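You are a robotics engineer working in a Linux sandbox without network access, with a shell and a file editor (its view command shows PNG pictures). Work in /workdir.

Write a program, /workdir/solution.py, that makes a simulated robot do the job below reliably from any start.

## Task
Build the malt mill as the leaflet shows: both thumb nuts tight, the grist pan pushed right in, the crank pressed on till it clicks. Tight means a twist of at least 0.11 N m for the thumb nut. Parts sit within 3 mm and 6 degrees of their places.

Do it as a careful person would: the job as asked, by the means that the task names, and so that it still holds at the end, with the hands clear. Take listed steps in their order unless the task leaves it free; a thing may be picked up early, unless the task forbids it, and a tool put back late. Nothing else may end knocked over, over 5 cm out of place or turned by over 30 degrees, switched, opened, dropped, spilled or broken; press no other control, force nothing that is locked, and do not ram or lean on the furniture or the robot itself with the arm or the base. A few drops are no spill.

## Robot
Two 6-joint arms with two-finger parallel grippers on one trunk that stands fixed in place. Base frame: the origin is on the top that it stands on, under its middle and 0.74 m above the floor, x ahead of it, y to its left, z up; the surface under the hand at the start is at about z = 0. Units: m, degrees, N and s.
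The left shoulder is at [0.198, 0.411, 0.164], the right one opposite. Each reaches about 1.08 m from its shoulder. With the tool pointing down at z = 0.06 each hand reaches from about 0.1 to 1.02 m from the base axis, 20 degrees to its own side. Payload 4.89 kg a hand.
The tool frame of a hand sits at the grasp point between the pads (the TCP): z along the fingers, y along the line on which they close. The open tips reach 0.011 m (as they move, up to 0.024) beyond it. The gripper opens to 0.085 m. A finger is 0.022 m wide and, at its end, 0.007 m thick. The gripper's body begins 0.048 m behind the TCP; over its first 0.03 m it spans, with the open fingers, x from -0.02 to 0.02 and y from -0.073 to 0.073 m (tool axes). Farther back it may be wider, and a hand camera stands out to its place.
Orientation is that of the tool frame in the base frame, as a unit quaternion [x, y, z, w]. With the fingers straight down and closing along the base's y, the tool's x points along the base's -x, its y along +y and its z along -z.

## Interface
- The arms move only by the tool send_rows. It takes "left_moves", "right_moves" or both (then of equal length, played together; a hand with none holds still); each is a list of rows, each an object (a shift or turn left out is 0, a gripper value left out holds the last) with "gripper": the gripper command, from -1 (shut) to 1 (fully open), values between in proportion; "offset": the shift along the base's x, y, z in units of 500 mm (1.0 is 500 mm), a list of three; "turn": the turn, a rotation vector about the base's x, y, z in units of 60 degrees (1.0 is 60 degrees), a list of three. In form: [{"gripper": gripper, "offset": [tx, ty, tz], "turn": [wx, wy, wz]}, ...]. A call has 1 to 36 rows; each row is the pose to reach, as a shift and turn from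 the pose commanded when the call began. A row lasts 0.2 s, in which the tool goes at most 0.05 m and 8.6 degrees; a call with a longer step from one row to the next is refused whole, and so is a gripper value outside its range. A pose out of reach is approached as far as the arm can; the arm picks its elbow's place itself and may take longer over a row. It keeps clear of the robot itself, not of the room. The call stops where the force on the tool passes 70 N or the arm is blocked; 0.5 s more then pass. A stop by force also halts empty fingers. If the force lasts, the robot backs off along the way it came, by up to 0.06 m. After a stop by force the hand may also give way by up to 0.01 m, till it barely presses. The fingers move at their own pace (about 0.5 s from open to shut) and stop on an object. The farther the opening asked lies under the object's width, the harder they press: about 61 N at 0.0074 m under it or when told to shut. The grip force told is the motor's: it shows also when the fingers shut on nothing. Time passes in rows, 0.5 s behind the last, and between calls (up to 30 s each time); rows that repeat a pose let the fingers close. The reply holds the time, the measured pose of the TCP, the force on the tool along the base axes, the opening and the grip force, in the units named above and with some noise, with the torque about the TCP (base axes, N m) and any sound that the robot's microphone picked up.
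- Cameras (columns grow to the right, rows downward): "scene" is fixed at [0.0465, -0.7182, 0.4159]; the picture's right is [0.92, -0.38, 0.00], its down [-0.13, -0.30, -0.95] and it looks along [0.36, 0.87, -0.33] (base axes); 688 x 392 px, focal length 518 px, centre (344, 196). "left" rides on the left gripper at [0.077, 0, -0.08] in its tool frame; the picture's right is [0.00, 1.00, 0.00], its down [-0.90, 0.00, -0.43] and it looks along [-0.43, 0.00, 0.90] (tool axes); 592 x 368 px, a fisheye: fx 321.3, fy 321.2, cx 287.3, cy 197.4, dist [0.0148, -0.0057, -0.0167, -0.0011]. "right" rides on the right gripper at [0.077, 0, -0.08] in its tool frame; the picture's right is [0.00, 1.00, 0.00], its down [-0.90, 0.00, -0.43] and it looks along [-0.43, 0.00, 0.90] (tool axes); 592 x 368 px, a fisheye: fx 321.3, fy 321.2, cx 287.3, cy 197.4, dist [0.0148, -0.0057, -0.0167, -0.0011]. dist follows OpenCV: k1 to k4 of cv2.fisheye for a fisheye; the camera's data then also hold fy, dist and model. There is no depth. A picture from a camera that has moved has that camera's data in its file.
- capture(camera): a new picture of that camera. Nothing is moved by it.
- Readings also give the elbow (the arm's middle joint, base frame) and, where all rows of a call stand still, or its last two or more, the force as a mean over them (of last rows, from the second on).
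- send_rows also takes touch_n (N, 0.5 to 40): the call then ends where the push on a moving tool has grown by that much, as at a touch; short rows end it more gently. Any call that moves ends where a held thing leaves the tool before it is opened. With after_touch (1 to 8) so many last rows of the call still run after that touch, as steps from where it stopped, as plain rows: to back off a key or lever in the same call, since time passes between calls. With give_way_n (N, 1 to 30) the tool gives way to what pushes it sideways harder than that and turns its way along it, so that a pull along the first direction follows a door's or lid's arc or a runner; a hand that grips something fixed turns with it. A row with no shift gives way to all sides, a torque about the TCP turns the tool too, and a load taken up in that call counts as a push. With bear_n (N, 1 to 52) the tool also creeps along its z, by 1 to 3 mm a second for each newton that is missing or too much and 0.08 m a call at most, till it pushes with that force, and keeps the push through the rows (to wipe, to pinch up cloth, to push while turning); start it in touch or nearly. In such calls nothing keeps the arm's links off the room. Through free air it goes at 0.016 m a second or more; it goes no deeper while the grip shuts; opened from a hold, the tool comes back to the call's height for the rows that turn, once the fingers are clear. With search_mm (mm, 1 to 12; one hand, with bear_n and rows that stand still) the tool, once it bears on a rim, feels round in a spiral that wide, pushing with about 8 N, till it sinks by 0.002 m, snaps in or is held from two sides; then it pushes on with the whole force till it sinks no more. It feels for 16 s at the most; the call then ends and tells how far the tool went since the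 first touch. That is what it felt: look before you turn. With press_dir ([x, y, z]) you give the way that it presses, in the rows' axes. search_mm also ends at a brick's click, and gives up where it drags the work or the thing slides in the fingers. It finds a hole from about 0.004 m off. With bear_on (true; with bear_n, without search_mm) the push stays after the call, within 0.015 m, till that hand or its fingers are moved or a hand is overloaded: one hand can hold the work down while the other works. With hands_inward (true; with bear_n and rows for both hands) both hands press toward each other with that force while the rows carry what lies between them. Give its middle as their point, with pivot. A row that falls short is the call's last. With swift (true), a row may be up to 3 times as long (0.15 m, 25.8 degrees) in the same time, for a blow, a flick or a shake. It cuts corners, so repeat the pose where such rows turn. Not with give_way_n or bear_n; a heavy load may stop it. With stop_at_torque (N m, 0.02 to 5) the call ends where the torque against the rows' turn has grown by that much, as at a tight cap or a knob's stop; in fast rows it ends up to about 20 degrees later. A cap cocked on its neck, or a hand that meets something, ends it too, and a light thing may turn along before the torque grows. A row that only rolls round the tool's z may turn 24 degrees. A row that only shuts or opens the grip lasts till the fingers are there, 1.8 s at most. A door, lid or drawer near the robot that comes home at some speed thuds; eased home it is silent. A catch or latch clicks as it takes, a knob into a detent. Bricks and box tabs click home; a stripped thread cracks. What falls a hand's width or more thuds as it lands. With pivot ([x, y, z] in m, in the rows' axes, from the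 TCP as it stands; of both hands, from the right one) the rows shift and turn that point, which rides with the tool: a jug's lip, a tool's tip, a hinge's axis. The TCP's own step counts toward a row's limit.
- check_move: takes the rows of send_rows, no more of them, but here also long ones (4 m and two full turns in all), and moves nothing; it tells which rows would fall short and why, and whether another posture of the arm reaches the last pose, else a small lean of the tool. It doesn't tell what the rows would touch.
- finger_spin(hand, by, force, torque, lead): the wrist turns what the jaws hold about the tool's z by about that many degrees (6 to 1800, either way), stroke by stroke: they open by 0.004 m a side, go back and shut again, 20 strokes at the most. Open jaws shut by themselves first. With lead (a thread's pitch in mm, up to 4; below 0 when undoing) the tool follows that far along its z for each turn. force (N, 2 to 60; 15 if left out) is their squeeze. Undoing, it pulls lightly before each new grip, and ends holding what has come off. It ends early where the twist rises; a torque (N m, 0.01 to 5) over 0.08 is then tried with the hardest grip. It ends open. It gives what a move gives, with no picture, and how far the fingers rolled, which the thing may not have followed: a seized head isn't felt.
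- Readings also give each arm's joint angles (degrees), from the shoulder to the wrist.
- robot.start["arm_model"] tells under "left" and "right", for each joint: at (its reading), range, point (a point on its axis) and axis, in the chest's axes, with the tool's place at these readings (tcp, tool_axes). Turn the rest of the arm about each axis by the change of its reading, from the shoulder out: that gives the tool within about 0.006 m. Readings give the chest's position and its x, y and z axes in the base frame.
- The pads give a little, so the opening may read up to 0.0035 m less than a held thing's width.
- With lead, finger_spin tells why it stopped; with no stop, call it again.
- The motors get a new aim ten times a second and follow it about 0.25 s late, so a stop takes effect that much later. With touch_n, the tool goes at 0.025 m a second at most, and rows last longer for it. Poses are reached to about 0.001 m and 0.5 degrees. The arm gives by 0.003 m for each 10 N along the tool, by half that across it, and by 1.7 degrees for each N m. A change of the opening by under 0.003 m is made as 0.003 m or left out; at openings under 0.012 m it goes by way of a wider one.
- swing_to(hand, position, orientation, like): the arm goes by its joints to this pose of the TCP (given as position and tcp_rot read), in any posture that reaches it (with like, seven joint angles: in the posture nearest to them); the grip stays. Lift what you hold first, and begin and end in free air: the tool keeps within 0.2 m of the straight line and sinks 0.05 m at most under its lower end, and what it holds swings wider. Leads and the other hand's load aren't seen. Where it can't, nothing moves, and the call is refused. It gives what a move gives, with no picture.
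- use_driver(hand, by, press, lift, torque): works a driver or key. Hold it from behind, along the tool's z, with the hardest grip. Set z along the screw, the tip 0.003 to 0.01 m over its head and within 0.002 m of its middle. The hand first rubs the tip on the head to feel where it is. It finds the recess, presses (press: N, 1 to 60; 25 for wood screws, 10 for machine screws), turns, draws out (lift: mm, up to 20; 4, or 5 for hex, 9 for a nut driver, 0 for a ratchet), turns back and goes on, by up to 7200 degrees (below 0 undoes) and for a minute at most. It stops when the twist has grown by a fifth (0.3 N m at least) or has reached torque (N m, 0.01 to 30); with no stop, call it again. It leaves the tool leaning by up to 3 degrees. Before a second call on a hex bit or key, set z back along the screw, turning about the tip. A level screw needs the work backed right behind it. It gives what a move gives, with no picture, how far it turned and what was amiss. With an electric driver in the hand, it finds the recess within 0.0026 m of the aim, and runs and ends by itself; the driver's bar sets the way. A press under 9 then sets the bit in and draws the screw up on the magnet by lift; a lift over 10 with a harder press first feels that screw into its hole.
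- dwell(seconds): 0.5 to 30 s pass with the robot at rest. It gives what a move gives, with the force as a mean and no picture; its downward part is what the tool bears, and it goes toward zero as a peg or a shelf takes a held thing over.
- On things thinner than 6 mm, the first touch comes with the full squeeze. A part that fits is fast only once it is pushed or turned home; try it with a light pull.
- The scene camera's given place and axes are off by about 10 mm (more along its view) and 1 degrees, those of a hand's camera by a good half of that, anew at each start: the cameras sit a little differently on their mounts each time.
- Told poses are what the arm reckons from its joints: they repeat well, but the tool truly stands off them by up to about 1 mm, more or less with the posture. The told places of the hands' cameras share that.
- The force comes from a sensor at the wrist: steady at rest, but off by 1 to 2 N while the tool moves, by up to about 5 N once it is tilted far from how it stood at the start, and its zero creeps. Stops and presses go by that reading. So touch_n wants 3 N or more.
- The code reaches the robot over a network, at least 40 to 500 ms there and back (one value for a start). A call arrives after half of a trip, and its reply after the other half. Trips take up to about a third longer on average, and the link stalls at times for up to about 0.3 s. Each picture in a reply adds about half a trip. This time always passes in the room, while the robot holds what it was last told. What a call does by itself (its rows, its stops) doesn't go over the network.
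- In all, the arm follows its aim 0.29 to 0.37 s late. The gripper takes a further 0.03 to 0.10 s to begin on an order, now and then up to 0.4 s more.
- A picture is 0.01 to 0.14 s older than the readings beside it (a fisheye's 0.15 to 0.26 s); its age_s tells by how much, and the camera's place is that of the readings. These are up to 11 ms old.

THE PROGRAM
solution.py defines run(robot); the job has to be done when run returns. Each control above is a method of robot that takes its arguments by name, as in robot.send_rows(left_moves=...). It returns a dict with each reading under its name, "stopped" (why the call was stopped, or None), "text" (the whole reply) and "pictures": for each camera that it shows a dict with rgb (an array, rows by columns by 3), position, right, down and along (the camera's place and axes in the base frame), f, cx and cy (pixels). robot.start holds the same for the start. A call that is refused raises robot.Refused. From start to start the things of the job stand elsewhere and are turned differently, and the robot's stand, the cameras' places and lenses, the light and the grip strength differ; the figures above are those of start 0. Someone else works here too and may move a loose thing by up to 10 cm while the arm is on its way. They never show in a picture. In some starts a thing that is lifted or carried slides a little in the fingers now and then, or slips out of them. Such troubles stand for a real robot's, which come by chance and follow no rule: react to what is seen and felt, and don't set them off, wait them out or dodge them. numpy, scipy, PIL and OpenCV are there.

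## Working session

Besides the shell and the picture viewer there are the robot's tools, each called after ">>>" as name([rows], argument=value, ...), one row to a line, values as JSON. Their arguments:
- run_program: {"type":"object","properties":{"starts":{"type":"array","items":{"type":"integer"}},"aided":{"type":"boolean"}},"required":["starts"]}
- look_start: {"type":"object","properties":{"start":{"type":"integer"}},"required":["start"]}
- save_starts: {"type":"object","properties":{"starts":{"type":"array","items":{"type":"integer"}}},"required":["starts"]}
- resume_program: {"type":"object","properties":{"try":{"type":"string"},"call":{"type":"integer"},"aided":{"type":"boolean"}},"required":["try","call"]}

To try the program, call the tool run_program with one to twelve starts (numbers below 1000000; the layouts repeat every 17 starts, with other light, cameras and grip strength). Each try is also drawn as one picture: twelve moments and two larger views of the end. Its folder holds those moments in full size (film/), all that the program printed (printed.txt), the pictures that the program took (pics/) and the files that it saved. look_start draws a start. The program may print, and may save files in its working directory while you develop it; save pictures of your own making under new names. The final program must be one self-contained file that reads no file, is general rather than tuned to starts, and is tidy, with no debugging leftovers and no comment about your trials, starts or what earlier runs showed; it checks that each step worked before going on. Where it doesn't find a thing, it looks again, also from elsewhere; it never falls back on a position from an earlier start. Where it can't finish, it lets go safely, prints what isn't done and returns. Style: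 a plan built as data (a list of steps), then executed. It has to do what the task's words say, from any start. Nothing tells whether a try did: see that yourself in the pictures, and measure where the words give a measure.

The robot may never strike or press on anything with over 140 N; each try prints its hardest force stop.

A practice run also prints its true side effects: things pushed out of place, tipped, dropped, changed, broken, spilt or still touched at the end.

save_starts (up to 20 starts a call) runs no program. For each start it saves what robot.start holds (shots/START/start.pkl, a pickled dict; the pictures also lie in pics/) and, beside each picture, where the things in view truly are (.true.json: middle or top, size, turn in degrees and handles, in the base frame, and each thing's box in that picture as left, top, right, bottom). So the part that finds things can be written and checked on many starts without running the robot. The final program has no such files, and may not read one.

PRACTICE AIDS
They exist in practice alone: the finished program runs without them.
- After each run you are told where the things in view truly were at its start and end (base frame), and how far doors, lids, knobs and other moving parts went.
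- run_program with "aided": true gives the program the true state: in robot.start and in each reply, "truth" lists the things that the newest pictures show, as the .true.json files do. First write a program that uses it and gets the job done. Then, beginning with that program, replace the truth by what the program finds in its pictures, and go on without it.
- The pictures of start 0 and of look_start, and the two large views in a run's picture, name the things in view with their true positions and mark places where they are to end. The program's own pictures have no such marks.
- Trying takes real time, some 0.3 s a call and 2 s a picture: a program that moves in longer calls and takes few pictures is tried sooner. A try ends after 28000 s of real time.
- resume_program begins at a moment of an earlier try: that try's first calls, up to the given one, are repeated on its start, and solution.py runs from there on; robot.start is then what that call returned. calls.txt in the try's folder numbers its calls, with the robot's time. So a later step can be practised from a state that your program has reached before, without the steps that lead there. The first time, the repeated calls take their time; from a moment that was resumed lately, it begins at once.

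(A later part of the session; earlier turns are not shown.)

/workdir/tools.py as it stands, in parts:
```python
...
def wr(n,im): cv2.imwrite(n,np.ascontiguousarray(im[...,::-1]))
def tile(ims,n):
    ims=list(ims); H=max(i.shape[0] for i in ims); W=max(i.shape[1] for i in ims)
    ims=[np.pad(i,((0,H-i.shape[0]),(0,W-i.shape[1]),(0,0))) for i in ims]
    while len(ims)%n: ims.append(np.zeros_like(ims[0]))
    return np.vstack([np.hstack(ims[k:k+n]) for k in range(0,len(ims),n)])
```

```bash
cd /workdir && cat src/d_vision.py src/e_arm.py
```

```text
# ---------------------------------------------------------------- seeing

class View:
    """A picture of a hand camera. Its mount holds the camera's calibration, shared by all its views."""

    def __init__(self, picture, mount):
        self.image = cv2.GaussianBlur(np.asarray(picture["rgb"], np.float32), (0, 0), 0.6)
        self.told = shift(picture["position"])
        axes = np.c_[picture["right"], picture["down"], picture["along"]]
        self.told[:3, :3] = Rotation.from_matrix(axes).as_matrix()
        self.focal = np.array([picture["f"], picture.get("fy", picture["f"])])
        self.centre = np.array([picture["cx"], picture["cy"]])
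        self.dist = picture.get("dist", np.zeros(4))
        self.mount = mount
        self.blockers = []
        self.robot_depth = np.full(self.image.shape[:2], np.inf, np.float32)

    @property
    def pose(self):
        return self.told @ self.mount.error

    def project(self, points):
        p = apply(inv(self.pose), points)
        r = np.hypot(p[..., 0], p[..., 1]) + 1e-12
        angle = np.arctan2(r, p[..., 2])
        square, k = np.minimum(angle * angle, 1.7), self.dist
        bent = angle * (1 + square * (k[0] + square * (k[1] + square * (k[2] + square * k[3]))))
        return p[..., :2] * (bent / r)[..., None] * self.focal * self.mount.zoom + self.centre

    @property
    def eye(self):
        return self.pose[:3, 3]

    @property
    def tool(self):
        return self.told @ inv(self.mount.told)

    def cover(self, spheres):
        """Notes where parts of the robot, given as spheres, stand in the picture."""
        sight = spheres[:, :3] - self.eye
        distance = np.linalg.norm(sight, axis=1)
        angle = np.arange(12)[:, None] * np.pi / 6
        for k in np.argsort(-distance):
            if sight[k] @ self.pose[:3, 2] > 0.2 * distance[k] and distance[k] > 1.3 * spheres[k, 3]:
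                a = unit(np.cross(sight[k], self.pose[:3, 0]))
                b = unit(np.cross(sight[k], a))
                rim = self.project(spheres[k, :3] + 1.1 * spheres[k, 3] * (np.cos(angle) * a + np.sin(angle) * b))
                cv2.fillConvexPoly(self.robot_depth, rim.round().astype(np.int32), float(distance[k]))

    def shows(self, points):
        height, width = self.image.shape[:2]
        u, v = np.moveaxis(self.project(points), -1, 0)
        depth = self.robot_depth[np.clip(v, 0, height - 1).astype(int), np.clip(u, 0, width - 1).astype(int)]
        return ((u > 4) & (u < width - 5) & (v > 4) & (v < height - 5)
                & (np.hypot(u - self.centre[0], v - self.centre[1]) < self.focal[0])
                & (np.linalg.norm(points - self.eye, axis=-1) < depth))

    def colours(self, pixels):
        pixels = pixels.astype(np.float32)
        return cv2.remap(self.image, pixels[..., 0], pixels[..., 1], cv2.INTER_CUBIC,
                         borderMode=cv2.BORDER_REPLICATE)


@dataclass
class Mount:
    """A hand camera's told place on the tool, and how it truly sits against that."""
    told: np.ndarray
    error: np.ndarray = field(default_factory=lambda: np.eye(4))
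    zoom: float = 1.0


class Edges:
    """The edges that a body should show in a view, with the contrast found across each of them."""
    STEP = 0.5

    def __init__(self, body, view, reach, others=()):
        eye = view.eye
        index = body.shape.seen_from(body.local(eye))
        points = body.world(body.shape.points[index])
        keep = view.shows(points)
        for other, margin in itertools.chain(view.blockers, ((other, 0.2 * MM) for other in others)):
            keep[keep] = ~other.hides(points[keep], eye, margin)
        index, points = index[keep], points[keep]
        pixels = view.project(points)
        slope = np.stack([view.project(points + 1e-5 * axis) - pixels for axis in (X, Y, Z)], 2) / 1e-5
        along = np.einsum("ijk,ik->ij", slope, body.shape.along[index] @ body.pose[:3, :3].T)
        density = np.linalg.norm(slope, axis=(1, 2)) / np.sqrt(2)
        self.weight = body.shape.weight[index] * np.minimum(1, np.linalg.norm(along, axis=1) / density)
        along = unit(along)
        across = along[:, ::-1] * [1, -1]
        self.index, self.points, self.pixels, self.across = index, points, pixels, across
        self.pull = np.einsum("ij,ijk->ik", across, slope)
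        self.offsets = np.arange(-np.ceil(reach) - 1, np.ceil(reach) + 1.01, self.STEP)
        self.contrast = np.zeros((len(index), len(self.offsets)))
        if len(index):
            wide = np.arange(-np.ceil(reach) - 1.5, np.ceil(reach) + 1.51, self.STEP)
            line = pixels[:, None] + across[:, None] * wide[:, None]
            a, b, c = (view.colours(line + side * along[:, None]) for side in (-1.0, 0.0, 1.0))
            mean = (a + b + c) / 3
            rise = np.linalg.norm(mean[:, 2:] - mean[:, :-2], axis=2)
            askew = np.linalg.norm(a - c, axis=2)[:, 1:-1] / 2
            level = np.linalg.norm(mean[:, 1:-1], axis=2) + 60
            self.rise = rise
            self.contrast = np.maximum(0, rise - askew) / level

    def nearest(self, reach):
        """For each point, how far across it the likeliest edge lies (pixels) and how clear that is."""
        if not len(self.index):
            return np.zeros(0), np.zeros(0)
        rise, offsets = self.rise, self.offsets[1:-1]
        peak = (rise[:, 1:-1] >= rise[:, :-2]) & (rise[:, 1:-1] > rise[:, 2:]) & (abs(offsets) <= reach + 0.3)
        clear = peak * saturate(self.contrast[:, 1:-1])
        best = (clear * np.exp(-(offsets / reach) ** 2)).argmax(1)
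        row = np.arange(len(best))
        a, b, c = (rise[row, best + k] for k in range(3))
        fine = np.clip(0.5 * (a - c) / np.minimum(a - 2 * b + c, -1e-6), -0.5, 0.5)
        return offsets[best] + fine * self.STEP, clear[row, best]

    def motion(self, origin):
        """Pixels across each edge for a unit of shift, of turn about the origin and of growth."""
        lever = self.points - origin
        return np.c_[self.pull, np.cross(lever, self.pull), np.einsum("ij,ij->i", lever, self.pull)]


def saturate(contrast):
    return contrast ** 2 / (contrast ** 2 + 0.04 ** 2)


def trust(offset, clear, reach):
    return clear / (1 + (offset / (0.4 * reach)) ** 2) ** 2


# ---------------------------------------------------------------- the arms

UPPER_ARM, FOREARM, WRIST_SIDE, WRIST_OUT, WRIST_DOWN = 0.425, 0.392, 0.134, 0.1, 0.242
CAMERA = shift(0.0766, 0, -0.080) @ turn(Z, 90) @ turn(X, -25.5)
OPEN = 0.085


def tip_reach(gap):
    """How far the finger tips stand beyond the TCP at an opening."""
    return np.sqrt(0.0575 ** 2 - (gap / 2 - 0.0057) ** 2) - 0.033


def beads(a, b, radius, count):
    return np.c_[np.linspace(a, b, count), np.full(count, radius)]


def hand_spheres(gap):
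    """Spheres (x, y, z, radius) that fill the gripper and its camera, in the tool frame."""
    y, tip = gap / 2, tip_reach(gap)
    knuckle = np.array([0.055 + 0.08 * gap, -0.064 - 0.27 * gap])
    side = [beads((x, y + 0.0038, tip - 0.003), (x, y + 0.0038, tip - 0.034), 0.0038, 6) for x in (-0.0078, 0, 0.0078)]
    for x in (-1, 1):
        side += [beads((0.004 * x, y + 0.009, tip - 0.030), (0.004 * x, y + 0.024, tip - 0.051), 0.008, 3),
                 beads((0.012 * x, y + 0.008, tip - 0.045), (0.012 * x, 0.014, -0.075), 0.008, 4),
                 beads((0.004 * x, y + 0.026, tip - 0.053), (0.004 * x, *knuckle), 0.009, 4)]
    side = np.vstack(side)
    return np.vstack([side, side * [1, -1, 1, 1], beads((0, -0.025, -0.090), (0, 0.025, -0.090), 0.026, 3),
                      beads((0, 0, -0.112), (0, 0, -0.145), 0.042, 2),
                      beads((0.082, -0.005, -0.090), (0.082, 0.005, -0.090), 0.021, 2),
                      beads((0.070, 0, -0.110), (0.045, 0, -0.125), 0.016, 2),
                      beads((-0.043, 0, -0.085), (-0.043, 0, -0.105), 0.020, 2)])


class Arm:
    """Kinematics of one arm. Joint vectors hold its six moving joints, in degrees."""

    def __init__(self, hand, start):
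        model = start["arm_model"][hand]
        self.base = np.add(model["point"][0], start["chest position"])
        self.side = np.sign(model["axis"][0][2])
        self.limits = np.delete(np.array(model["range"]), 2, 0) + [3, -3]

    def chain(self, joints):
        q = np.radians(np.atleast_2d(joints))
        bearing, pitch = self.side * q[:, 0], q[:, 1] + q[:, 2] - q[:, 3]
        out = np.c_[np.cos(bearing), np.sin(bearing), 0 * bearing]
        aside = self.side * np.cross(Z, out)

        def leaning(angle):
            return out * np.sin(angle)[:, None] + Z * np.cos(angle)[:, None]

        elbow = self.base + UPPER_ARM * leaning(q[:, 1])
        wrist = elbow + FOREARM * leaning(q[:, 1] + q[:, 2])
        centre = wrist + WRIST_SIDE * aside + WRIST_OUT * leaning(pitch + np.pi / 2)
        axes = (Rotation.from_euler("ZYX", np.c_[bearing, pitch, self.side * (np.pi / 2 - q[:, 4])])
                * Rotation.from_euler("z", -self.side * q[:, 5:])).as_matrix() @ DOWN[:3, :3]
        tool = np.tile(np.eye(4), (len(q), 1, 1))
        tool[:, :3, :3], tool[:, :3, 3] = axes, centre + WRIST_DOWN * axes[:, :, 2]
        return aside, elbow, wrist, centre, tool

    def tool(self, joints):
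        return self.chain(joints)[-1]

    def solve(self, poses):
        """Joints for tool poses, elbow up and wrist outward; NaN where a pose is out of reach."""
        poses = np.reshape(poses, (-1, 4, 4))
        along = poses[:, :3, 2]
        centre = poses[:, :3, 3] - WRIST_DOWN * along - self.base
        with np.errstate(invalid="ignore"):
            bearing = (np.arctan2(centre[:, 1], centre[:, 0])
                       - np.arcsin(self.side * WRIST_SIDE / np.hypot(centre[:, 0], centre[:, 1])))
            out = np.c_[np.cos(bearing), np.sin(bearing), 0 * bearing]
            left = np.cross(Z, out)
            roll = np.arcsin((along * left).sum(1))
            pitch = np.arctan2(-(along * out).sum(1), -along[:, 2])
            r = (centre * out).sum(1) - WRIST_OUT * np.cos(pitch)
            h = centre[:, 2] + WRIST_OUT * np.sin(pitch)
            bend = np.arccos((r * r + h * h - UPPER_ARM ** 2 - FOREARM ** 2) / (2 * UPPER_ARM * FOREARM))
            lift = np.arctan2(r, h) - np.arctan2(FOREARM * np.sin(bend), UPPER_ARM + FOREARM * np.cos(bend))
            ahead = out * np.cos(pitch)[:, None] - Z * np.sin(pitch)[:, None]
            spin = np.arctan2(-(poses[:, :3, 1] * ahead).sum(1), -(poses[:, :3, 0] * ahead).sum(1))
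            q = np.degrees(np.c_[self.side * bearing, lift, bend, lift + bend - pitch,
                                 np.pi / 2 - self.side * roll, -self.side * spin])
            q[:, 0] = wrap(q[:, 0])
            good = ((q > self.limits[:, 0]) & (q < self.limits[:, 1])).all(1) & (abs(q[:, 4] - 90) < 72) & (q[:, 2] > 12)
        q[~good] = np.nan
        return q

    def spheres(self, joints):
        """Centres (postures x spheres x 3) and radii of spheres that fill the links, and the tool poses."""
        aside, elbow, wrist, centre, tool = self.chain(joints)
        base = np.broadcast_to(self.base, elbow.shape)
        down = tool[:, :3, 2]
        links = [(base - 0.13 * Z, base + 0.005 * Z, 0.066, 4),
                 (base + 0.06 * aside, base + 0.155 * aside, 0.068, 3),
                 (base + 0.138 * aside, elbow + 0.138 * aside, 0.056, 10),
                 (elbow + 0.15 * aside, elbow + 0.02 * aside, 0.066, 3),
                 (elbow + 0.007 * aside, wrist + 0.007 * aside, 0.047, 10),
                 (wrist - 0.015 * aside, wrist + WRIST_SIDE * aside, 0.047, 5),
                 (1.2 * (wrist + WRIST_SIDE * aside) - 0.2 * centre, centre, 0.047, 4),
                 (centre - 0.02 * down, centre + 0.08 * down, 0.047, 4)]
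        centres = np.concatenate([np.linspace(a, b, n, axis=1) for a, b, _, n in links], 1)
        return centres, np.concatenate([np.full(n, r) for _, _, r, n in links]), tool


def finger_pads(gap):
    tip, y = tip_reach(gap) / MM, gap / 2 / MM
    return Shape(mirrored([box((-11, 11), (y, y + 7.5), (tip - 38, tip))], 1), step=20)
```

```bash
cd /workdir && cat src/g_rig.py dev_log.py ex4.py build.sh mock.py fitshape.py
```

```text
# ---------------------------------------------------------------- moving the robot

TRAVEL_CLEARANCE = 0.02
PARKING = [(bearing, -15, 100, 85, 90, 0) for bearing in (-55, -100, -150, -10)]


def other(hand):
    return HANDS[1 - HANDS.index(hand)]


def gripper_row(gap):
    return {} if gap is None else {"gripper": float(np.clip(2 * gap / OPEN - 1, -1, 1))}


class Rig:
    """The robot, what it knows to stand around it, and ways between postures that touch nothing."""

    def __init__(self, robot):
        self.robot, self.state = robot, dict(robot.start)
        self.arms = {hand: Arm(hand, robot.start) for hand in HANDS}
        self.mounts = {hand: Mount(CAMERA.copy()) for hand in HANDS}
        self.camera_offsets = {hand: [] for hand in HANDS}
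        self.held = {hand: None for hand in HANDS}
        self.table = 0.0
        self.wall = shift(0.76, 0, 0)
        self.things = []
        self.mast = Body(mast_shape(), np.eye(4))
        plate = Shape([box((-101, 101), (-96, 96), (-20, 0))], step=50)
        self.plates = [Body(plate, shift(arm.base * [1, 1, 0])) for arm in self.arms.values()]
        self.scene_camera = np.r_[robot.start["pictures"]["scene"]["position"], 0.05]
        self.random = np.random.default_rng(0)

    def call(self, control, **arguments):
        try:
            reply = getattr(self.robot, control)(**arguments)
        except self.robot.Refused as refusal:
            raise Setback(f"{control} was refused: {refusal}")
        if control not in ("capture", "check_move"):
            self.state.update(reply)
        return reply

    def tool(self, hand):
        pose = shift(self.state[f"{hand}_position"])
        pose[:3, :3] = Rotation.from_quat(self.state[f"{hand}_tcp_rot"]).as_matrix()
        return pose

    def joints(self, hand):
        return np.delete(self.state[f"{hand}_joint angles"], 2)

    def gap(self, hand):
        return float(np.clip(self.state[f"{hand}_finger_gap"], 0, OPEN))

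    def force(self, hand):
        return np.array(self.state[f"{hand}_contact_force"])

    def robot_spheres(self, hand, joints=None):
        centres, radii, tool = self.arms[hand].spheres(self.joints(hand) if joints is None else joints)
        gripper = hand_spheres(self.gap(hand))
        return np.r_[np.c_[centres[0], radii], np.c_[apply(tool[0], gripper[:, :3]), gripper[:, 3]]]

    def clearance(self, hand, joints, gap=None, load=None, things=None, other_joints=None):
        """The least distance (0.05 at most) of the arm, and of a load given in the tool frame, from all else.

        The links are counted as thicker than they are. A posture of NaN has no clearance."""
        joints = np.atleast_2d(joints)
        result = np.full(len(joints), -1.0)
        good = ~np.isnan(joints).any(1)
        if not good.any():
            return result
        links, link_radii, tools = self.arms[hand].spheres(joints[good])
        carried = hand_spheres(self.gap(hand) if gap is None else gap)
        if load is not None:
            outline = load.world(load.shape.points[::max(1, len(load.shape.points) // 90)])
            carried = np.r_[carried, np.c_[outline, np.zeros(len(outline))]]
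        points = np.einsum("nij,kj->nki", tools[:, :3, :3], carried[:, :3]) + tools[:, None, :3, 3]
        centres = np.concatenate([links[:, 4:], points], 1)
        radii = np.broadcast_to(np.r_[link_radii[4:] + 0.003, carried[:, 3]], centres.shape[:2])
        gaps = np.minimum(centres[..., 2] - self.table, -apply(inv(self.wall), centres)[..., 0]) - radii
        for body in [self.mast, *self.plates, *(self.things if things is None else things)]:
            gaps = np.minimum(gaps, body.clearance(centres, radii))
        gaps[:, :4] += 0.015  # the shoulder only turns on the spot and needs less room
        least = np.minimum(gaps.min(1), 0.05)

        far = self.robot_spheres(other(hand), other_joints)
        far = np.r_[far[(far[:, 3] > 0.015) | (np.arange(len(far)) % 4 == 0)], [self.scene_camera]]
        coarse = (radii[0] > 0.015) | (np.arange(radii.shape[1]) % 4 == 0)
        gaps = cdist(centres[:, coarse].reshape(-1, 3), far[:, :3]) - far[:, 3] - 0.008
        least = np.minimum(least, (gaps.min(1).reshape(len(least), -1) - radii[:, coarse]).min(1))
        outer = np.arange(radii.shape[1]) >= 26
        for own, limb in ((slice(0, 17), coarse & outer), (slice(17, 28), coarse & (np.arange(len(outer)) >= 39))):
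            gaps = np.linalg.norm(centres[:, limb, None] - links[:, None, own], axis=3) - link_radii[own]
            least = np.minimum(least, (gaps.min(2) - radii[:, limb]).min(1) - 0.005)
        result[good] = least
        return result

    def route(self, hand, start, goal, **world):
        """Postures that lead from start to goal clear of everything, or None."""
        arm = self.arms[hand]
        ends = arm.tool([start, goal])
        slack = self.clearance(hand, [start, goal], **world) - 0.002

        def through(stops):
            if np.isnan(stops).any():
                return None
            way = np.vstack([np.linspace(a, b, int(abs(b - a).max() / 1.5) + 2) for a, b in zip(stops, stops[1:])])
            tools = arm.tool(way)
            need = np.minimum(TRAVEL_CLEARANCE, np.min(
                [slack[k] + 0.15 * np.linalg.norm(tools[:, :3, 3] - ends[k, :3, 3], axis=1) for k in (0, 1)], 0))
            return way if all((self.clearance(hand, way[part], **world) >= need[part]).all()
                              for part in (slice(0, None, 8), slice(None))) else None

        def raised(joints, pose, height):
            return arm.solve(shift(0, 0, height - pose[2, 3]) @ pose)[0] if height > pose[2, 3] else joints

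        near = np.linalg.norm(ends[0, :3, 3] - ends[1, :3, 3]) < 0.12
        for height in ([-1.0] if near else []) + [0.2, 0.26, 0.33, 0.42]:
            way = through([start, raised(start, ends[0], height), raised(goal, ends[1], height), goal])
            if way is not None:
                return way
        for attempt in range(150):
            stops = [start]
            for k in (0, 1):
                aside = shift(self.random.normal(0, 0.03, 3) * [1, 1, 0] + Z * self.random.uniform(0.02, 0.2))
                stops.append(arm.solve(aside @ ends[k])[0])
            if attempt % 3:
                lift, bend = self.random.uniform(-25, 15), self.random.uniform(70, 115)
                middle = (np.array(start) + goal) / 2
                stops.insert(2, np.array([middle[0] + self.random.normal(0, 20), lift, bend, lift + bend, 90, middle[5]]))
            way = through(stops + [goal])
            if way is not None:
                return way
        return None

    def rows(self, hand, poses, gap=None):
        here = self.tool(hand)
        twists = [between(here, pose) for pose in poses]
        return [{"offset": (twist[:3] / 0.5).tolist(), "turn": (np.degrees(twist[3:]) / 60).tolist(), **gripper_row(gap)}
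                for twist in twists]

    def send(self, hand, poses, gap=None, **options):
        return self.call("send_rows", **{f"{hand}_moves": self.rows(hand, poses, gap)}, **options)

    def follow(self, hand, poses, gap=None):
        """Moves through free air; anything that stops the hand is a setback."""
        poses = list(poses)
        while poses:
            here = self.tool(hand)
            count = 1
            while count < min(len(poses), 35) and apart(here, poses[count])[1] < 160:
                count += 1
            batch, poses = poses[:count], poses[count:]
            reply = self.send(hand, batch + batch[-1:], gap)
            distance, angle = apart(self.tool(hand), batch[-1])
            if reply["stopped"] or distance > 0.005 or angle > 2.5:
                raise Setback(f"the {hand} arm didn't get through: {reply['stopped'] or 'it fell short'}")

    def line(self, hand, pose, gap=None, step=0.02):
        self.follow(hand, straight(self.tool(hand), pose, step, 6), gap)

    def settle(self, hand, pose):
        """Takes up what the last move left over."""
        for _ in range(3):
            distance, angle = apart(self.tool(hand), pose)
            if distance < 0.25 * MM and angle < 0.2:
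                break
            self.line(hand, pose)

    def grip(self, hand, gap):
        self.call("send_rows", **{f"{hand}_moves": [gripper_row(gap)]})

    def travel(self, hand, goal, gap=None):
        """Goes to a posture, round whatever stands in the way."""
        start = self.joints(hand)
        if abs(start - goal).max() < 0.3:
            return
        way = self.route(hand, start, goal, gap=gap, load=self.held[hand])
        if way is None:
            raise Setback(f"no free way for the {hand} arm")
        tools = self.arms[hand].tool(way)
        pace = [max(distance / 0.04, angle / 7.5) for distance, angle in map(apart, tools, tools[1:])]
        pace = np.r_[0, np.cumsum(np.maximum(pace, abs(np.diff(way, axis=0)).max(1) / 12) + 1e-9)]
        marks = np.linspace(0, pace[-1], int(pace[-1]) + 2)
        marks = np.sort(np.r_[marks[1:], 0.35 * marks[1], pace[-1] - 0.35 * marks[1]])
        self.follow(hand, self.arms[hand].tool(np.array([np.interp(marks, pace, q) for q in way.T]).T), gap)

    def capture(self, hand):
        picture = self.call("capture", camera=hand)["pictures"][hand]
        mount = self.mounts[hand]
        view = View(picture, mount)
        tool = view.told @ inv(CAMERA)
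        self.camera_offsets[hand].append((view.told[:3, 3] - self.tool(hand)[:3, 3]) @ tool[:3, :3])
        mount.told[:3, 3] = np.median(self.camera_offsets[hand], 0)
        own = self.robot_spheres(hand)
        view.cover(np.r_[own[own[:, 3] > 0.005], self.robot_spheres(other(hand))])
        view.blockers = [(Body(finger_pads(self.gap(hand)), view.tool), 0.3 * MM), (self.mast, 0.0)]
        return view


import pickle, time
LOG=[]
def _wrap(rig):
    inner=rig.call
    def call(control,**a):
        rep=inner(control,**a)
        if control=='capture':
            LOG.append(dict(cam=a['camera'],pic=rep['pictures'][a['camera']],tag=TAG[0],state={k:v for k,v in rig.state.items() if k not in('pictures','truth','text')},truth=rep.get('truth')))
        return rep
    rig.call=call
TAG=['']
def _save(robot,**k): pickle.dump(dict(start=robot.start,log=LOG,**k),open('log.pkl','wb'))
def truth_bodies(truth):
    out=[];f=[t for t in truth if t['name']=='mill frame'][0];s=f['size'][0]/.155;z=f['foot_top_z'][0]
    for t in truth:
        n=t['name'];c=np.array(t['centre']);y=t['yaw'];foot=t['foot_top_z'][0]
        k={'mill frame':'frame','bronze bearing':'bearing','malt hopper':'hopper','grist pan':'pan','mill crank':'crank'}.get(n,n)
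        if k not in SHAPES: continue
        T=shift(c[0],c[1],foot)@turn(Z,y);sc=s
        if k=='pan':T=T@shift(0,.0108*s,0)
        if 'roller' in k:T=shift(c)@turn(Z,y-90)@shift(-.013*s*(k[0]=='d'),0,0)
        if k=='crank':T=shift(c)@turn(Z,y-90)@shift(-.0366*s,-.033*s,0)@turn(X,90)
        if k=='leaflet':sc=t['size'][0]/.449;T=T@shift(0,-.104*sc,0)
        out.append(Body(SHAPES[k],T,sc,k))
    return out
def aim(target,dist,yaw,pitch=0,roll=0):
    T=turn(Z,yaw)@DOWN@turn(Y,pitch)@turn(X,roll)
    C=T@CAMERA; d=apply(C,[0,-.1,1])-C[:3,3]
    return shift(np.asarray(target)-unit(d)*dist-C[:3,3])@T
def run(robot):
    rig=Rig(robot);_wrap(rig)
    B=truth_bodies(robot.start['truth']);rig.things=B;F=[b for b in B if b.kind=='frame'][0];rig.table=F.pose[2,3]
    t0=time.time()
    for h in HANDS: rig.travel(h,np.array(PARKING[0],float))
    def go(h,T,tag):
        q=rig.arms[h].solve(T)[0]
        if rig.clearance(h,q)[0]<.02: return False
        try: rig.travel(h,q)
        except Setback as e: print(h,tag,e,rig.state['text'][-400:]);return False
        TAG[0]=tag;rig.capture(h);return True
    for h in HANDS:
        s=rig.arms[h].side
        for x,y in((.5,-.4),(.5,-.15),(.3,-.15),(.15,-.1),(.15,.15),(.25,.35),(.45,.1)):
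            for yaw in (0,30,-30,60,-60,90,-90):
                if go(h,aim((x,y*s,0),.4,yaw*s,18),'survey'):break
        c=F.world([0,0,.06]);q1=heading(c-rig.arms[h].base)
        for yaw,p,r in((-150,0,0),(-90,20,0),(-45,-20,0),(0,0,0),(0,10,25),(45,-20,0),(90,20,0),(90,0,-25),(140,0,0)):
            go(h,aim(c,.21,q1-15*s+yaw,p,r),'frame')
        for x,y in itertools.product((.3,.35,.4,.25,.45,.2),(-.1,0,.1,-.2,.2)):
            T=shift(x,y,rig.table+.04)@DOWN;q=rig.arms[h].solve(T)[0]
            if rig.clearance(h,q,gap=0.)[0]>.014 and min(b.clearance(T[None,:3,3],np.array([0.]))[0] for b in B)>.045:
                rig.travel(h,q,0.);TAG[0]='shut';rig.capture(h);f0=rig.force(h)
                r=rig.send(h,straight(T,shift(0,0,-.022)@T,.001),touch_n=4)
                print(h,'touch',r['stopped'],rig.tool(h)[2,3],rig.force(h)-f0,'table',rig.table)
                LOG[-1]['touch']=(rig.tool(h)[2,3],rig.force(h)-f0)
                rig.line(h,shift(0,0,.1)@T);rig.grip(h,OPEN);break
        rig.travel(h,np.array(PARKING[0],float))
    print('real',time.time()-t0)
    _save(robot)
#!/bin/bash
# usage: build.sh [extra dev files...]
cd /workdir; cat src/*.py "$@" > solution.py; python3 -m py_compile solution.py
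# kinematic stand-in for the robot, to catch plain errors before a run
import pickle,json,numpy as np
from scipy.spatial.transform import Rotation as Rot
class Mock:
    class Refused(Exception): pass
    def __init__(s,i,G):
        s.G=G;s.start=pickle.load(open(f'/workdir/shots/{i}/start.pkl','rb'));th={}
        for j in (i%17,i%17+17):
          for c in ['scene','right','left']:
            for t in json.load(open(f'/workdir/shots/{j}/pics/000_{c}.true.json'))['things']: th[(t['name'],tuple(t['centre']))]=t
        s.start['truth']=list(th.values());s.st=dict(s.start);s.arms={h:G['Arm'](h,s.start) for h in('left','right')};s.n=0
    def T(s,h):
        T=np.eye(4);T[:3,3]=s.st[h+'_position'];T[:3,:3]=Rot.from_quat(s.st[h+'_tcp_rot']).as_matrix();return T
    def send_rows(s,left_moves=None,right_moves=None,**k):
        s.n+=1
        for h,rows in(('left',left_moves),('right',right_moves)):
            if not rows: continue
            assert len(rows)<=36
            T0=s.T(h);P=T0
            for r in rows:
                T=s.G['nudge'](T0,np.r_[np.array(r.get('offset',[0,0,0]))*.5,np.radians(np.array(r.get('turn',[0,0,0]))*60)])
                d,a=s.G['apart'](P,T);P=T
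                if d>.05 or a>8.6: raise s.Refused(f'step {d} {a}')
                if 'gripper' in r:s.st[h+'_finger_gap']=(r['gripper']+1)*.0425
            q=s.arms[h].solve(T)[0]
            s.st[h+'_position']=list(T[:3,3]);s.st[h+'_tcp_rot']=list(Rot.from_matrix(T[:3,:3]).as_quat());s.st[h+'_joint angles']=list(np.insert(q,2,0))
        return dict(s.st)
    def check_move(s,**k): return dict(text='ok',stopped=None)
    def capture(s,camera):
        C=s.T(camera)@s.G['CAMERA'];p=dict(s.start['pictures'][camera]);p.update(position=C[:3,3],right=C[:3,0],down=C[:3,1],along=C[:3,2])
        return dict(pictures={camera:p})
# offline: joint fit of shape parameters, poses and mounts
import sys
exec(open('src/a_head.py').read()); exec(open('src/b_shape.py').read()); exec(open('src/d_vision.py').read())
from tools import wr,tile
import pickle
def overlay(view,bodies,z=3,pad=12,reach=1.5,raw=False):
    E=[Edges(b,view,2,[o for o in bodies if o is not b]) for b in bodies]
    px=np.vstack([e.pixels for e in E])
    if not len(px): return np.zeros((10,10,3),np.uint8)
    lo=np.maximum(px.min(0)-pad,0).astype(int); hi=(px.max(0)+pad).astype(int)
    im=view.image[lo[1]:hi[1],lo[0]:hi[0]]
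    if z>20: z=z/max(im.shape[:2])
    im=cv2.resize(im,None,fx=z,fy=z,interpolation=cv2.INTER_CUBIC); im=(255*(np.clip(im,0,255)/255)**.75).astype(np.uint8)
    if raw: return im
    for e in E:
        o,c=e.nearest(reach)
        for p,oo,cc in zip(e.pixels,o,c):
            q=((p-lo+.5)*z-.5)*16
            cv2.circle(im,(int(q[0]),int(q[1])),14,(0,255,0) if cc>.3 and abs(oo)<.7 else (0,80,255),-1,cv2.LINE_AA,4)
    return im
def joint(make,par,free,items,mounts=(),reaches=(5,4,3,3,2,2,1.5,1.5),step=2.0,dofs=(0,1,2,5),zoom=False,wpar=0.3):
    """items: list of dict(pose,scale,views)"""
    for reach in reaches:
        pc,mk=make(par); sh=Shape(pc,mk,step)
        dV=[]
        for k in free:
            p2=dict(par);p2[k]+=0.01; pc2,mk2=make(p2)
            dV.append((np.vstack(list(pc2)+[o for o,_ in mk2])*MM-sh.corners)/0.01)
        n=len(free)+7*len(items)+7*len(mounts); H=np.zeros((n,n));g=np.zeros(n);rs=[];ws=[]
        for i,it in enumerate(items):
            b=Body(sh,it['pose'],it['scale'])
            for v in it['views']:
                e=Edges(b,v,reach,it.get('others',()))
                if not len(e.index): continue
                o,c=e.nearest(reach); w=trust(o,c,reach)*e.weight
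                J=np.zeros((len(o),n)); ia,ib=sh.ends[0][e.index],sh.ends[1][e.index]; s=sh.share[e.index]
                for k,d in enumerate(dV):
                    J[:,k]=np.einsum('ij,ij->i',(d[ia]*(1-s)+d[ib]*s)@b.pose[:3,:3].T*b.scale,e.pull)
                m=e.motion(b.pose[:3,3]); k0=len(free)+7*i
                for d in it.get('dofs',dofs): J[:,k0+d]=m[:,d]
                for j,mo in enumerate(mounts):
                    if v.mount is mo:
                        m=e.motion(v.pose[:3,3]);R=v.pose[:3,:3];k0=len(free)+7*len(items)+7*j
                        J[:,k0:k0+3]=-m[:,:3]@R;J[:,k0+3:k0+6]=-m[:,3:6]@R
                        if zoom:J[:,k0+6]=np.einsum('ij,ij->i',e.pixels-v.centre,e.across)
                H+=J.T@(J*w[:,None]);g+=J.T@(w*o);rs.append(o);ws.append(w)
        H+=np.diag([wpar]*len(free)+([1e3]*3+[10]*3+[10])*(len(items)+len(mounts)))
        x=np.linalg.solve(H,g)
        for k,f in enumerate(free):par[f]+=x[k]
        for i,it in enumerate(items):
            t=x[len(free)+7*i:][:7];it['pose']=nudge(it['pose'],t);it['scale']*=1+t[6]
        for j,mo in enumerate(mounts):
            t=x[len(free)+7*len(items)+7*j:][:7];mo.error=mo.error@nudge(np.eye(4),t);mo.zoom*=1+t[6]
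        r=np.concatenate(rs);w=np.concatenate(ws)
    sd=np.sqrt(np.diag(np.linalg.inv(H)))
    print('rms %.3f support %.2f'%(np.sqrt((w*r*r).sum()/w.sum()),w.mean()),{k:(round(float(par[k]),2) if sd[i]<1 else '%.1f?'%par[k]) for i,k in enumerate(free)})
    pc,mk=make(par);return Shape(pc,mk,step)
def show(T): 
    return (T[:3,3]*1000).round(2).tolist(),Rotation.from_matrix(T[:3,:3]).as_euler('xyz',degrees=True).round(2).tolist()
```

```bash
cd /workdir && ls v | head -80; ls runs/006_start4 runs/006_start4/pics | head -50; cat tools.py; cat runs/006_start4/printed.txt
```

```text
a.png
b.png
c.png
d.png
lay0.png
lay1.png
scenes0.png
scenes1.png
scenes2.png
runs/006_start4:
calls.txt
film
film.png
log.pkl
pics
printed.txt
solution.py

runs/006_start4/pics:
000_left.json
000_left.png
000_right.json
000_right.png
000_scene.json
000_scene.png
005_left.json
005_left.png
008_left.json
008_left.png
010_left.json
010_left.png
013_left.json
013_left.png
015_left.json
015_left.png
018_left.json
018_left.png
020_left.json
020_left.png
024_left.json
024_left.png
027_left.json
027_left.png
029_left.json
029_left.png
032_left.json
032_left.png
034_left.json
034_left.png
037_left.json
037_left.png
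039_left.json
039_left.png
042_left.json
042_left.png
044_left.json
044_left.png
047_left.json
047_left.png
import numpy as np, cv2, pickle, json
def project(pic,P):
    P=np.asarray(P,float); d=P-pic['position']
    x,y,z=d@pic['right'],d@pic['down'],d@pic['along']
    if 'dist' in pic:
        r=np.hypot(x,y)+1e-12; th=np.arctan2(r,z); k=pic['dist']; t2=th*th
        td=th*(1+t2*(k[0]+t2*(k[1]+t2*(k[2]+t2*k[3]))))
        return np.stack([pic['f']*td*x/r+pic['cx'],pic['fy']*td*y/r+pic['cy']],-1)
    return np.stack([pic['f']*x/z+pic['cx'],pic['f']*y/z+pic['cy']],-1)
def rays(pic,uv):
    uv=np.asarray(uv,float)
    x=(uv[...,0]-pic['cx'])/pic['f']; y=(uv[...,1]-pic['cy'])/pic.get('fy',pic['f'])
    if 'dist' in pic:
        td=np.hypot(x,y)+1e-12; th=td.copy(); k=pic['dist']
        for _ in range(12):
            t2=th*th; th=td/(1+t2*(k[0]+t2*(k[1]+t2*(k[2]+t2*k[3]))))
        s=np.sin(th)/td; v=np.stack([x*s,y*s,np.cos(th)],-1)
    else:
        v=np.stack([x,y,np.ones_like(x)],-1); v/=np.linalg.norm(v,axis=-1,keepdims=True)
    return v@np.stack([pic['right'],pic['down'],pic['along']])
def rect(pic,c,u,v,w,h,res):
    a=(np.arange(int(w/res))+.5)*res-w/2; b=(np.arange(int(h/res))+.5)*res-h/2
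    P=np.asarray(c)+a[None,:,None]*np.asarray(u)+b[:,None,None]*np.asarray(v)
    m=project(pic,P).astype(np.float32)
    return cv2.remap(pic['rgb'],m[...,0],m[...,1],cv2.INTER_CUBIC)
def wr(n,im): cv2.imwrite(n,np.ascontiguousarray(im[...,::-1]))
def tile(ims,n):
    ims=list(ims); H=max(i.shape[0] for i in ims); W=max(i.shape[1] for i in ims)
    ims=[np.pad(i,((0,H-i.shape[0]),(0,W-i.shape[1]),(0,0))) for i in ims]
    while len(ims)%n: ims.append(np.zeros_like(ims[0]))
    return np.vstack([np.hstack(ims[k:k+n]) for k in range(0,len(ims),n)])
left touch stopped in row 20 (left hand): the force on the tool changed by as much as was asked; the commanded pose now lies on the row's line, as far along as the tool got 0.0143 [0.  0.4 0.5] table -0.01
right touch stopped in row 19 (right hand): the force on the tool changed by as much as was asked; the commanded pose now lies on the row's line, as far along as the tool got 0.0138 [-0.1 -0.1 -0.1] table -0.01
real 125.72287011146545
```

View /workdir/start0/pics/000_scene.png

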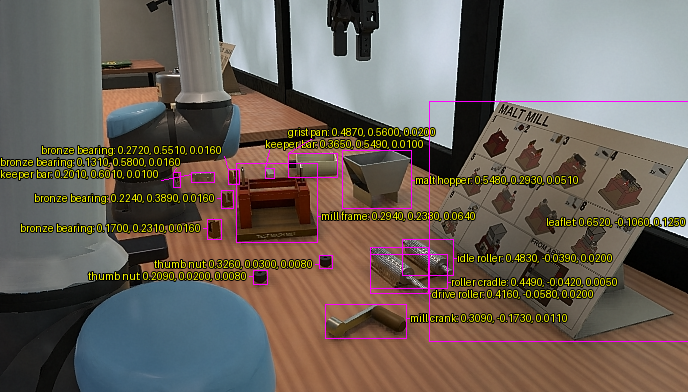

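```bash
cd /workdir && cat > /tmp/sheet.py <<'E'
import pickle,sys,cv2,numpy as np
sys.path.insert(0,'/workdir')
from tools import *
L=pickle.load(open(sys.argv[1],'rb'))['log']
print([(i,e['cam'][0],e['tag']) for i,e in enumerate(L)])
tags=sys.argv[2].split(',')
ims=[e['pic']['rgb'] for e in L if e['tag'] in tags]
z=float(sys.argv[3]) if len(sys.argv)>3 else .7
n=int(sys.argv[4]) if len(sys.argv)>4 else 4
wr('/workdir/v/a.png',tile([cv2.resize(i,None,fx=z,fy=z,interpolation=cv2.INTER_AREA) for i in ims],n))
E
python3 /tmp/sheet.py runs/006_start22/log.pkl survey,shut 0.8 4; for s in 4 22 9 27 32 7; do cut -c1-20,150-400 runs/006_start$s/printed.txt; done
```

```text
[(0, 'l', 'survey'), (1, 'l', 'survey'), (2, 'l', 'survey'), (3, 'l', 'survey'), (4, 'l', 'survey'), (5, 'l', 'survey'), (6, 'l', 'survey'), (7, 'l', 'frame'), (8, 'l', 'frame'), (9, 'l', 'frame'), (10, 'l', 'frame'), (11, 'l', 'frame'), (12, 'l', 'frame'), (13, 'l', 'frame'), (14, 'l', 'frame'), (15, 'l', 'frame'), (16, 'l', 'shut'), (17, 'r', 'survey'), (18, 'r', 'survey'), (19, 'r', 'survey'), (20, 'r', 'survey'), (21, 'r', 'survey'), (22, 'r', 'survey'), (23, 'r', 'survey'), (24, 'r', 'frame'), (25, 'r', 'frame'), (26, 'r', 'frame'), (27, 'r', 'frame'), (28, 'r', 'frame'), (29, 'r', 'frame'), (30, 'r', 'frame'), (31, 'r', 'shut')]
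left touch stopped ir along as the tool got 0.0143 [0.  0.4 0.5] table -0.01
right touch stopped far along as the tool got 0.0138 [-0.1 -0.1 -0.1] table -0.01
real 125.72287011146
left touch stopped ir along as the tool got 0.0157 [-0.5 -0.5  0.6] table -0.008
right survey no free
right_contact_force:
right_ft_torque: [0.
right_finger_gap: 0.
right_gripper_force:
right_joint angles: 
right_elbow: [0.1072
right joints allow a
chest position: [-0.
chest axes: [[1.0, 0
right touch stopped far along as the tool got 0.0154 [-0.8  0.3  0.7] table -0.008
real 112.28285384178
left touch stopped ir along as the tool got 0.0228 [0.3 0.1 0.2] table -0.001
right touch stopped far along as the tool got 0.0225 [ 0.7 -0.3  1. ] table -0.001
real 116.27486896514
left touch stopped ir along as the tool got 0.0184 [ 0.2 -0.4  0.4] table -0.005
right touch stopped far along as the tool got 0.0183 [-0.1 -0.2 -0.3] table -0.005
real 113.05319237709
left touch stopped ir along as the tool got 0.0177 [-0.3  0.7  0.7] table -0.007
right touch stopped far along as the tool got 0.0173 [ 0.  -0.6  1.1] table -0.007
real 117.65660357475
left frame the left 
right_contact_force:
right_ft_torque: [-0
right_finger_gap: 0.
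right_gripper_force:
right_joint angles: 
right_elbow: [0.002,
left joints allow a 
chest position: [0.0
chest axes: [[1.0, 0
left touch stopped ir along as the tool got 0.0169 [-0.1  0.   0.5] table -0.007
right touch stopped far along as the tool got 0.0166 [ 0.2 -0.1  0.6] table -0.007
real 111.70743536949
```

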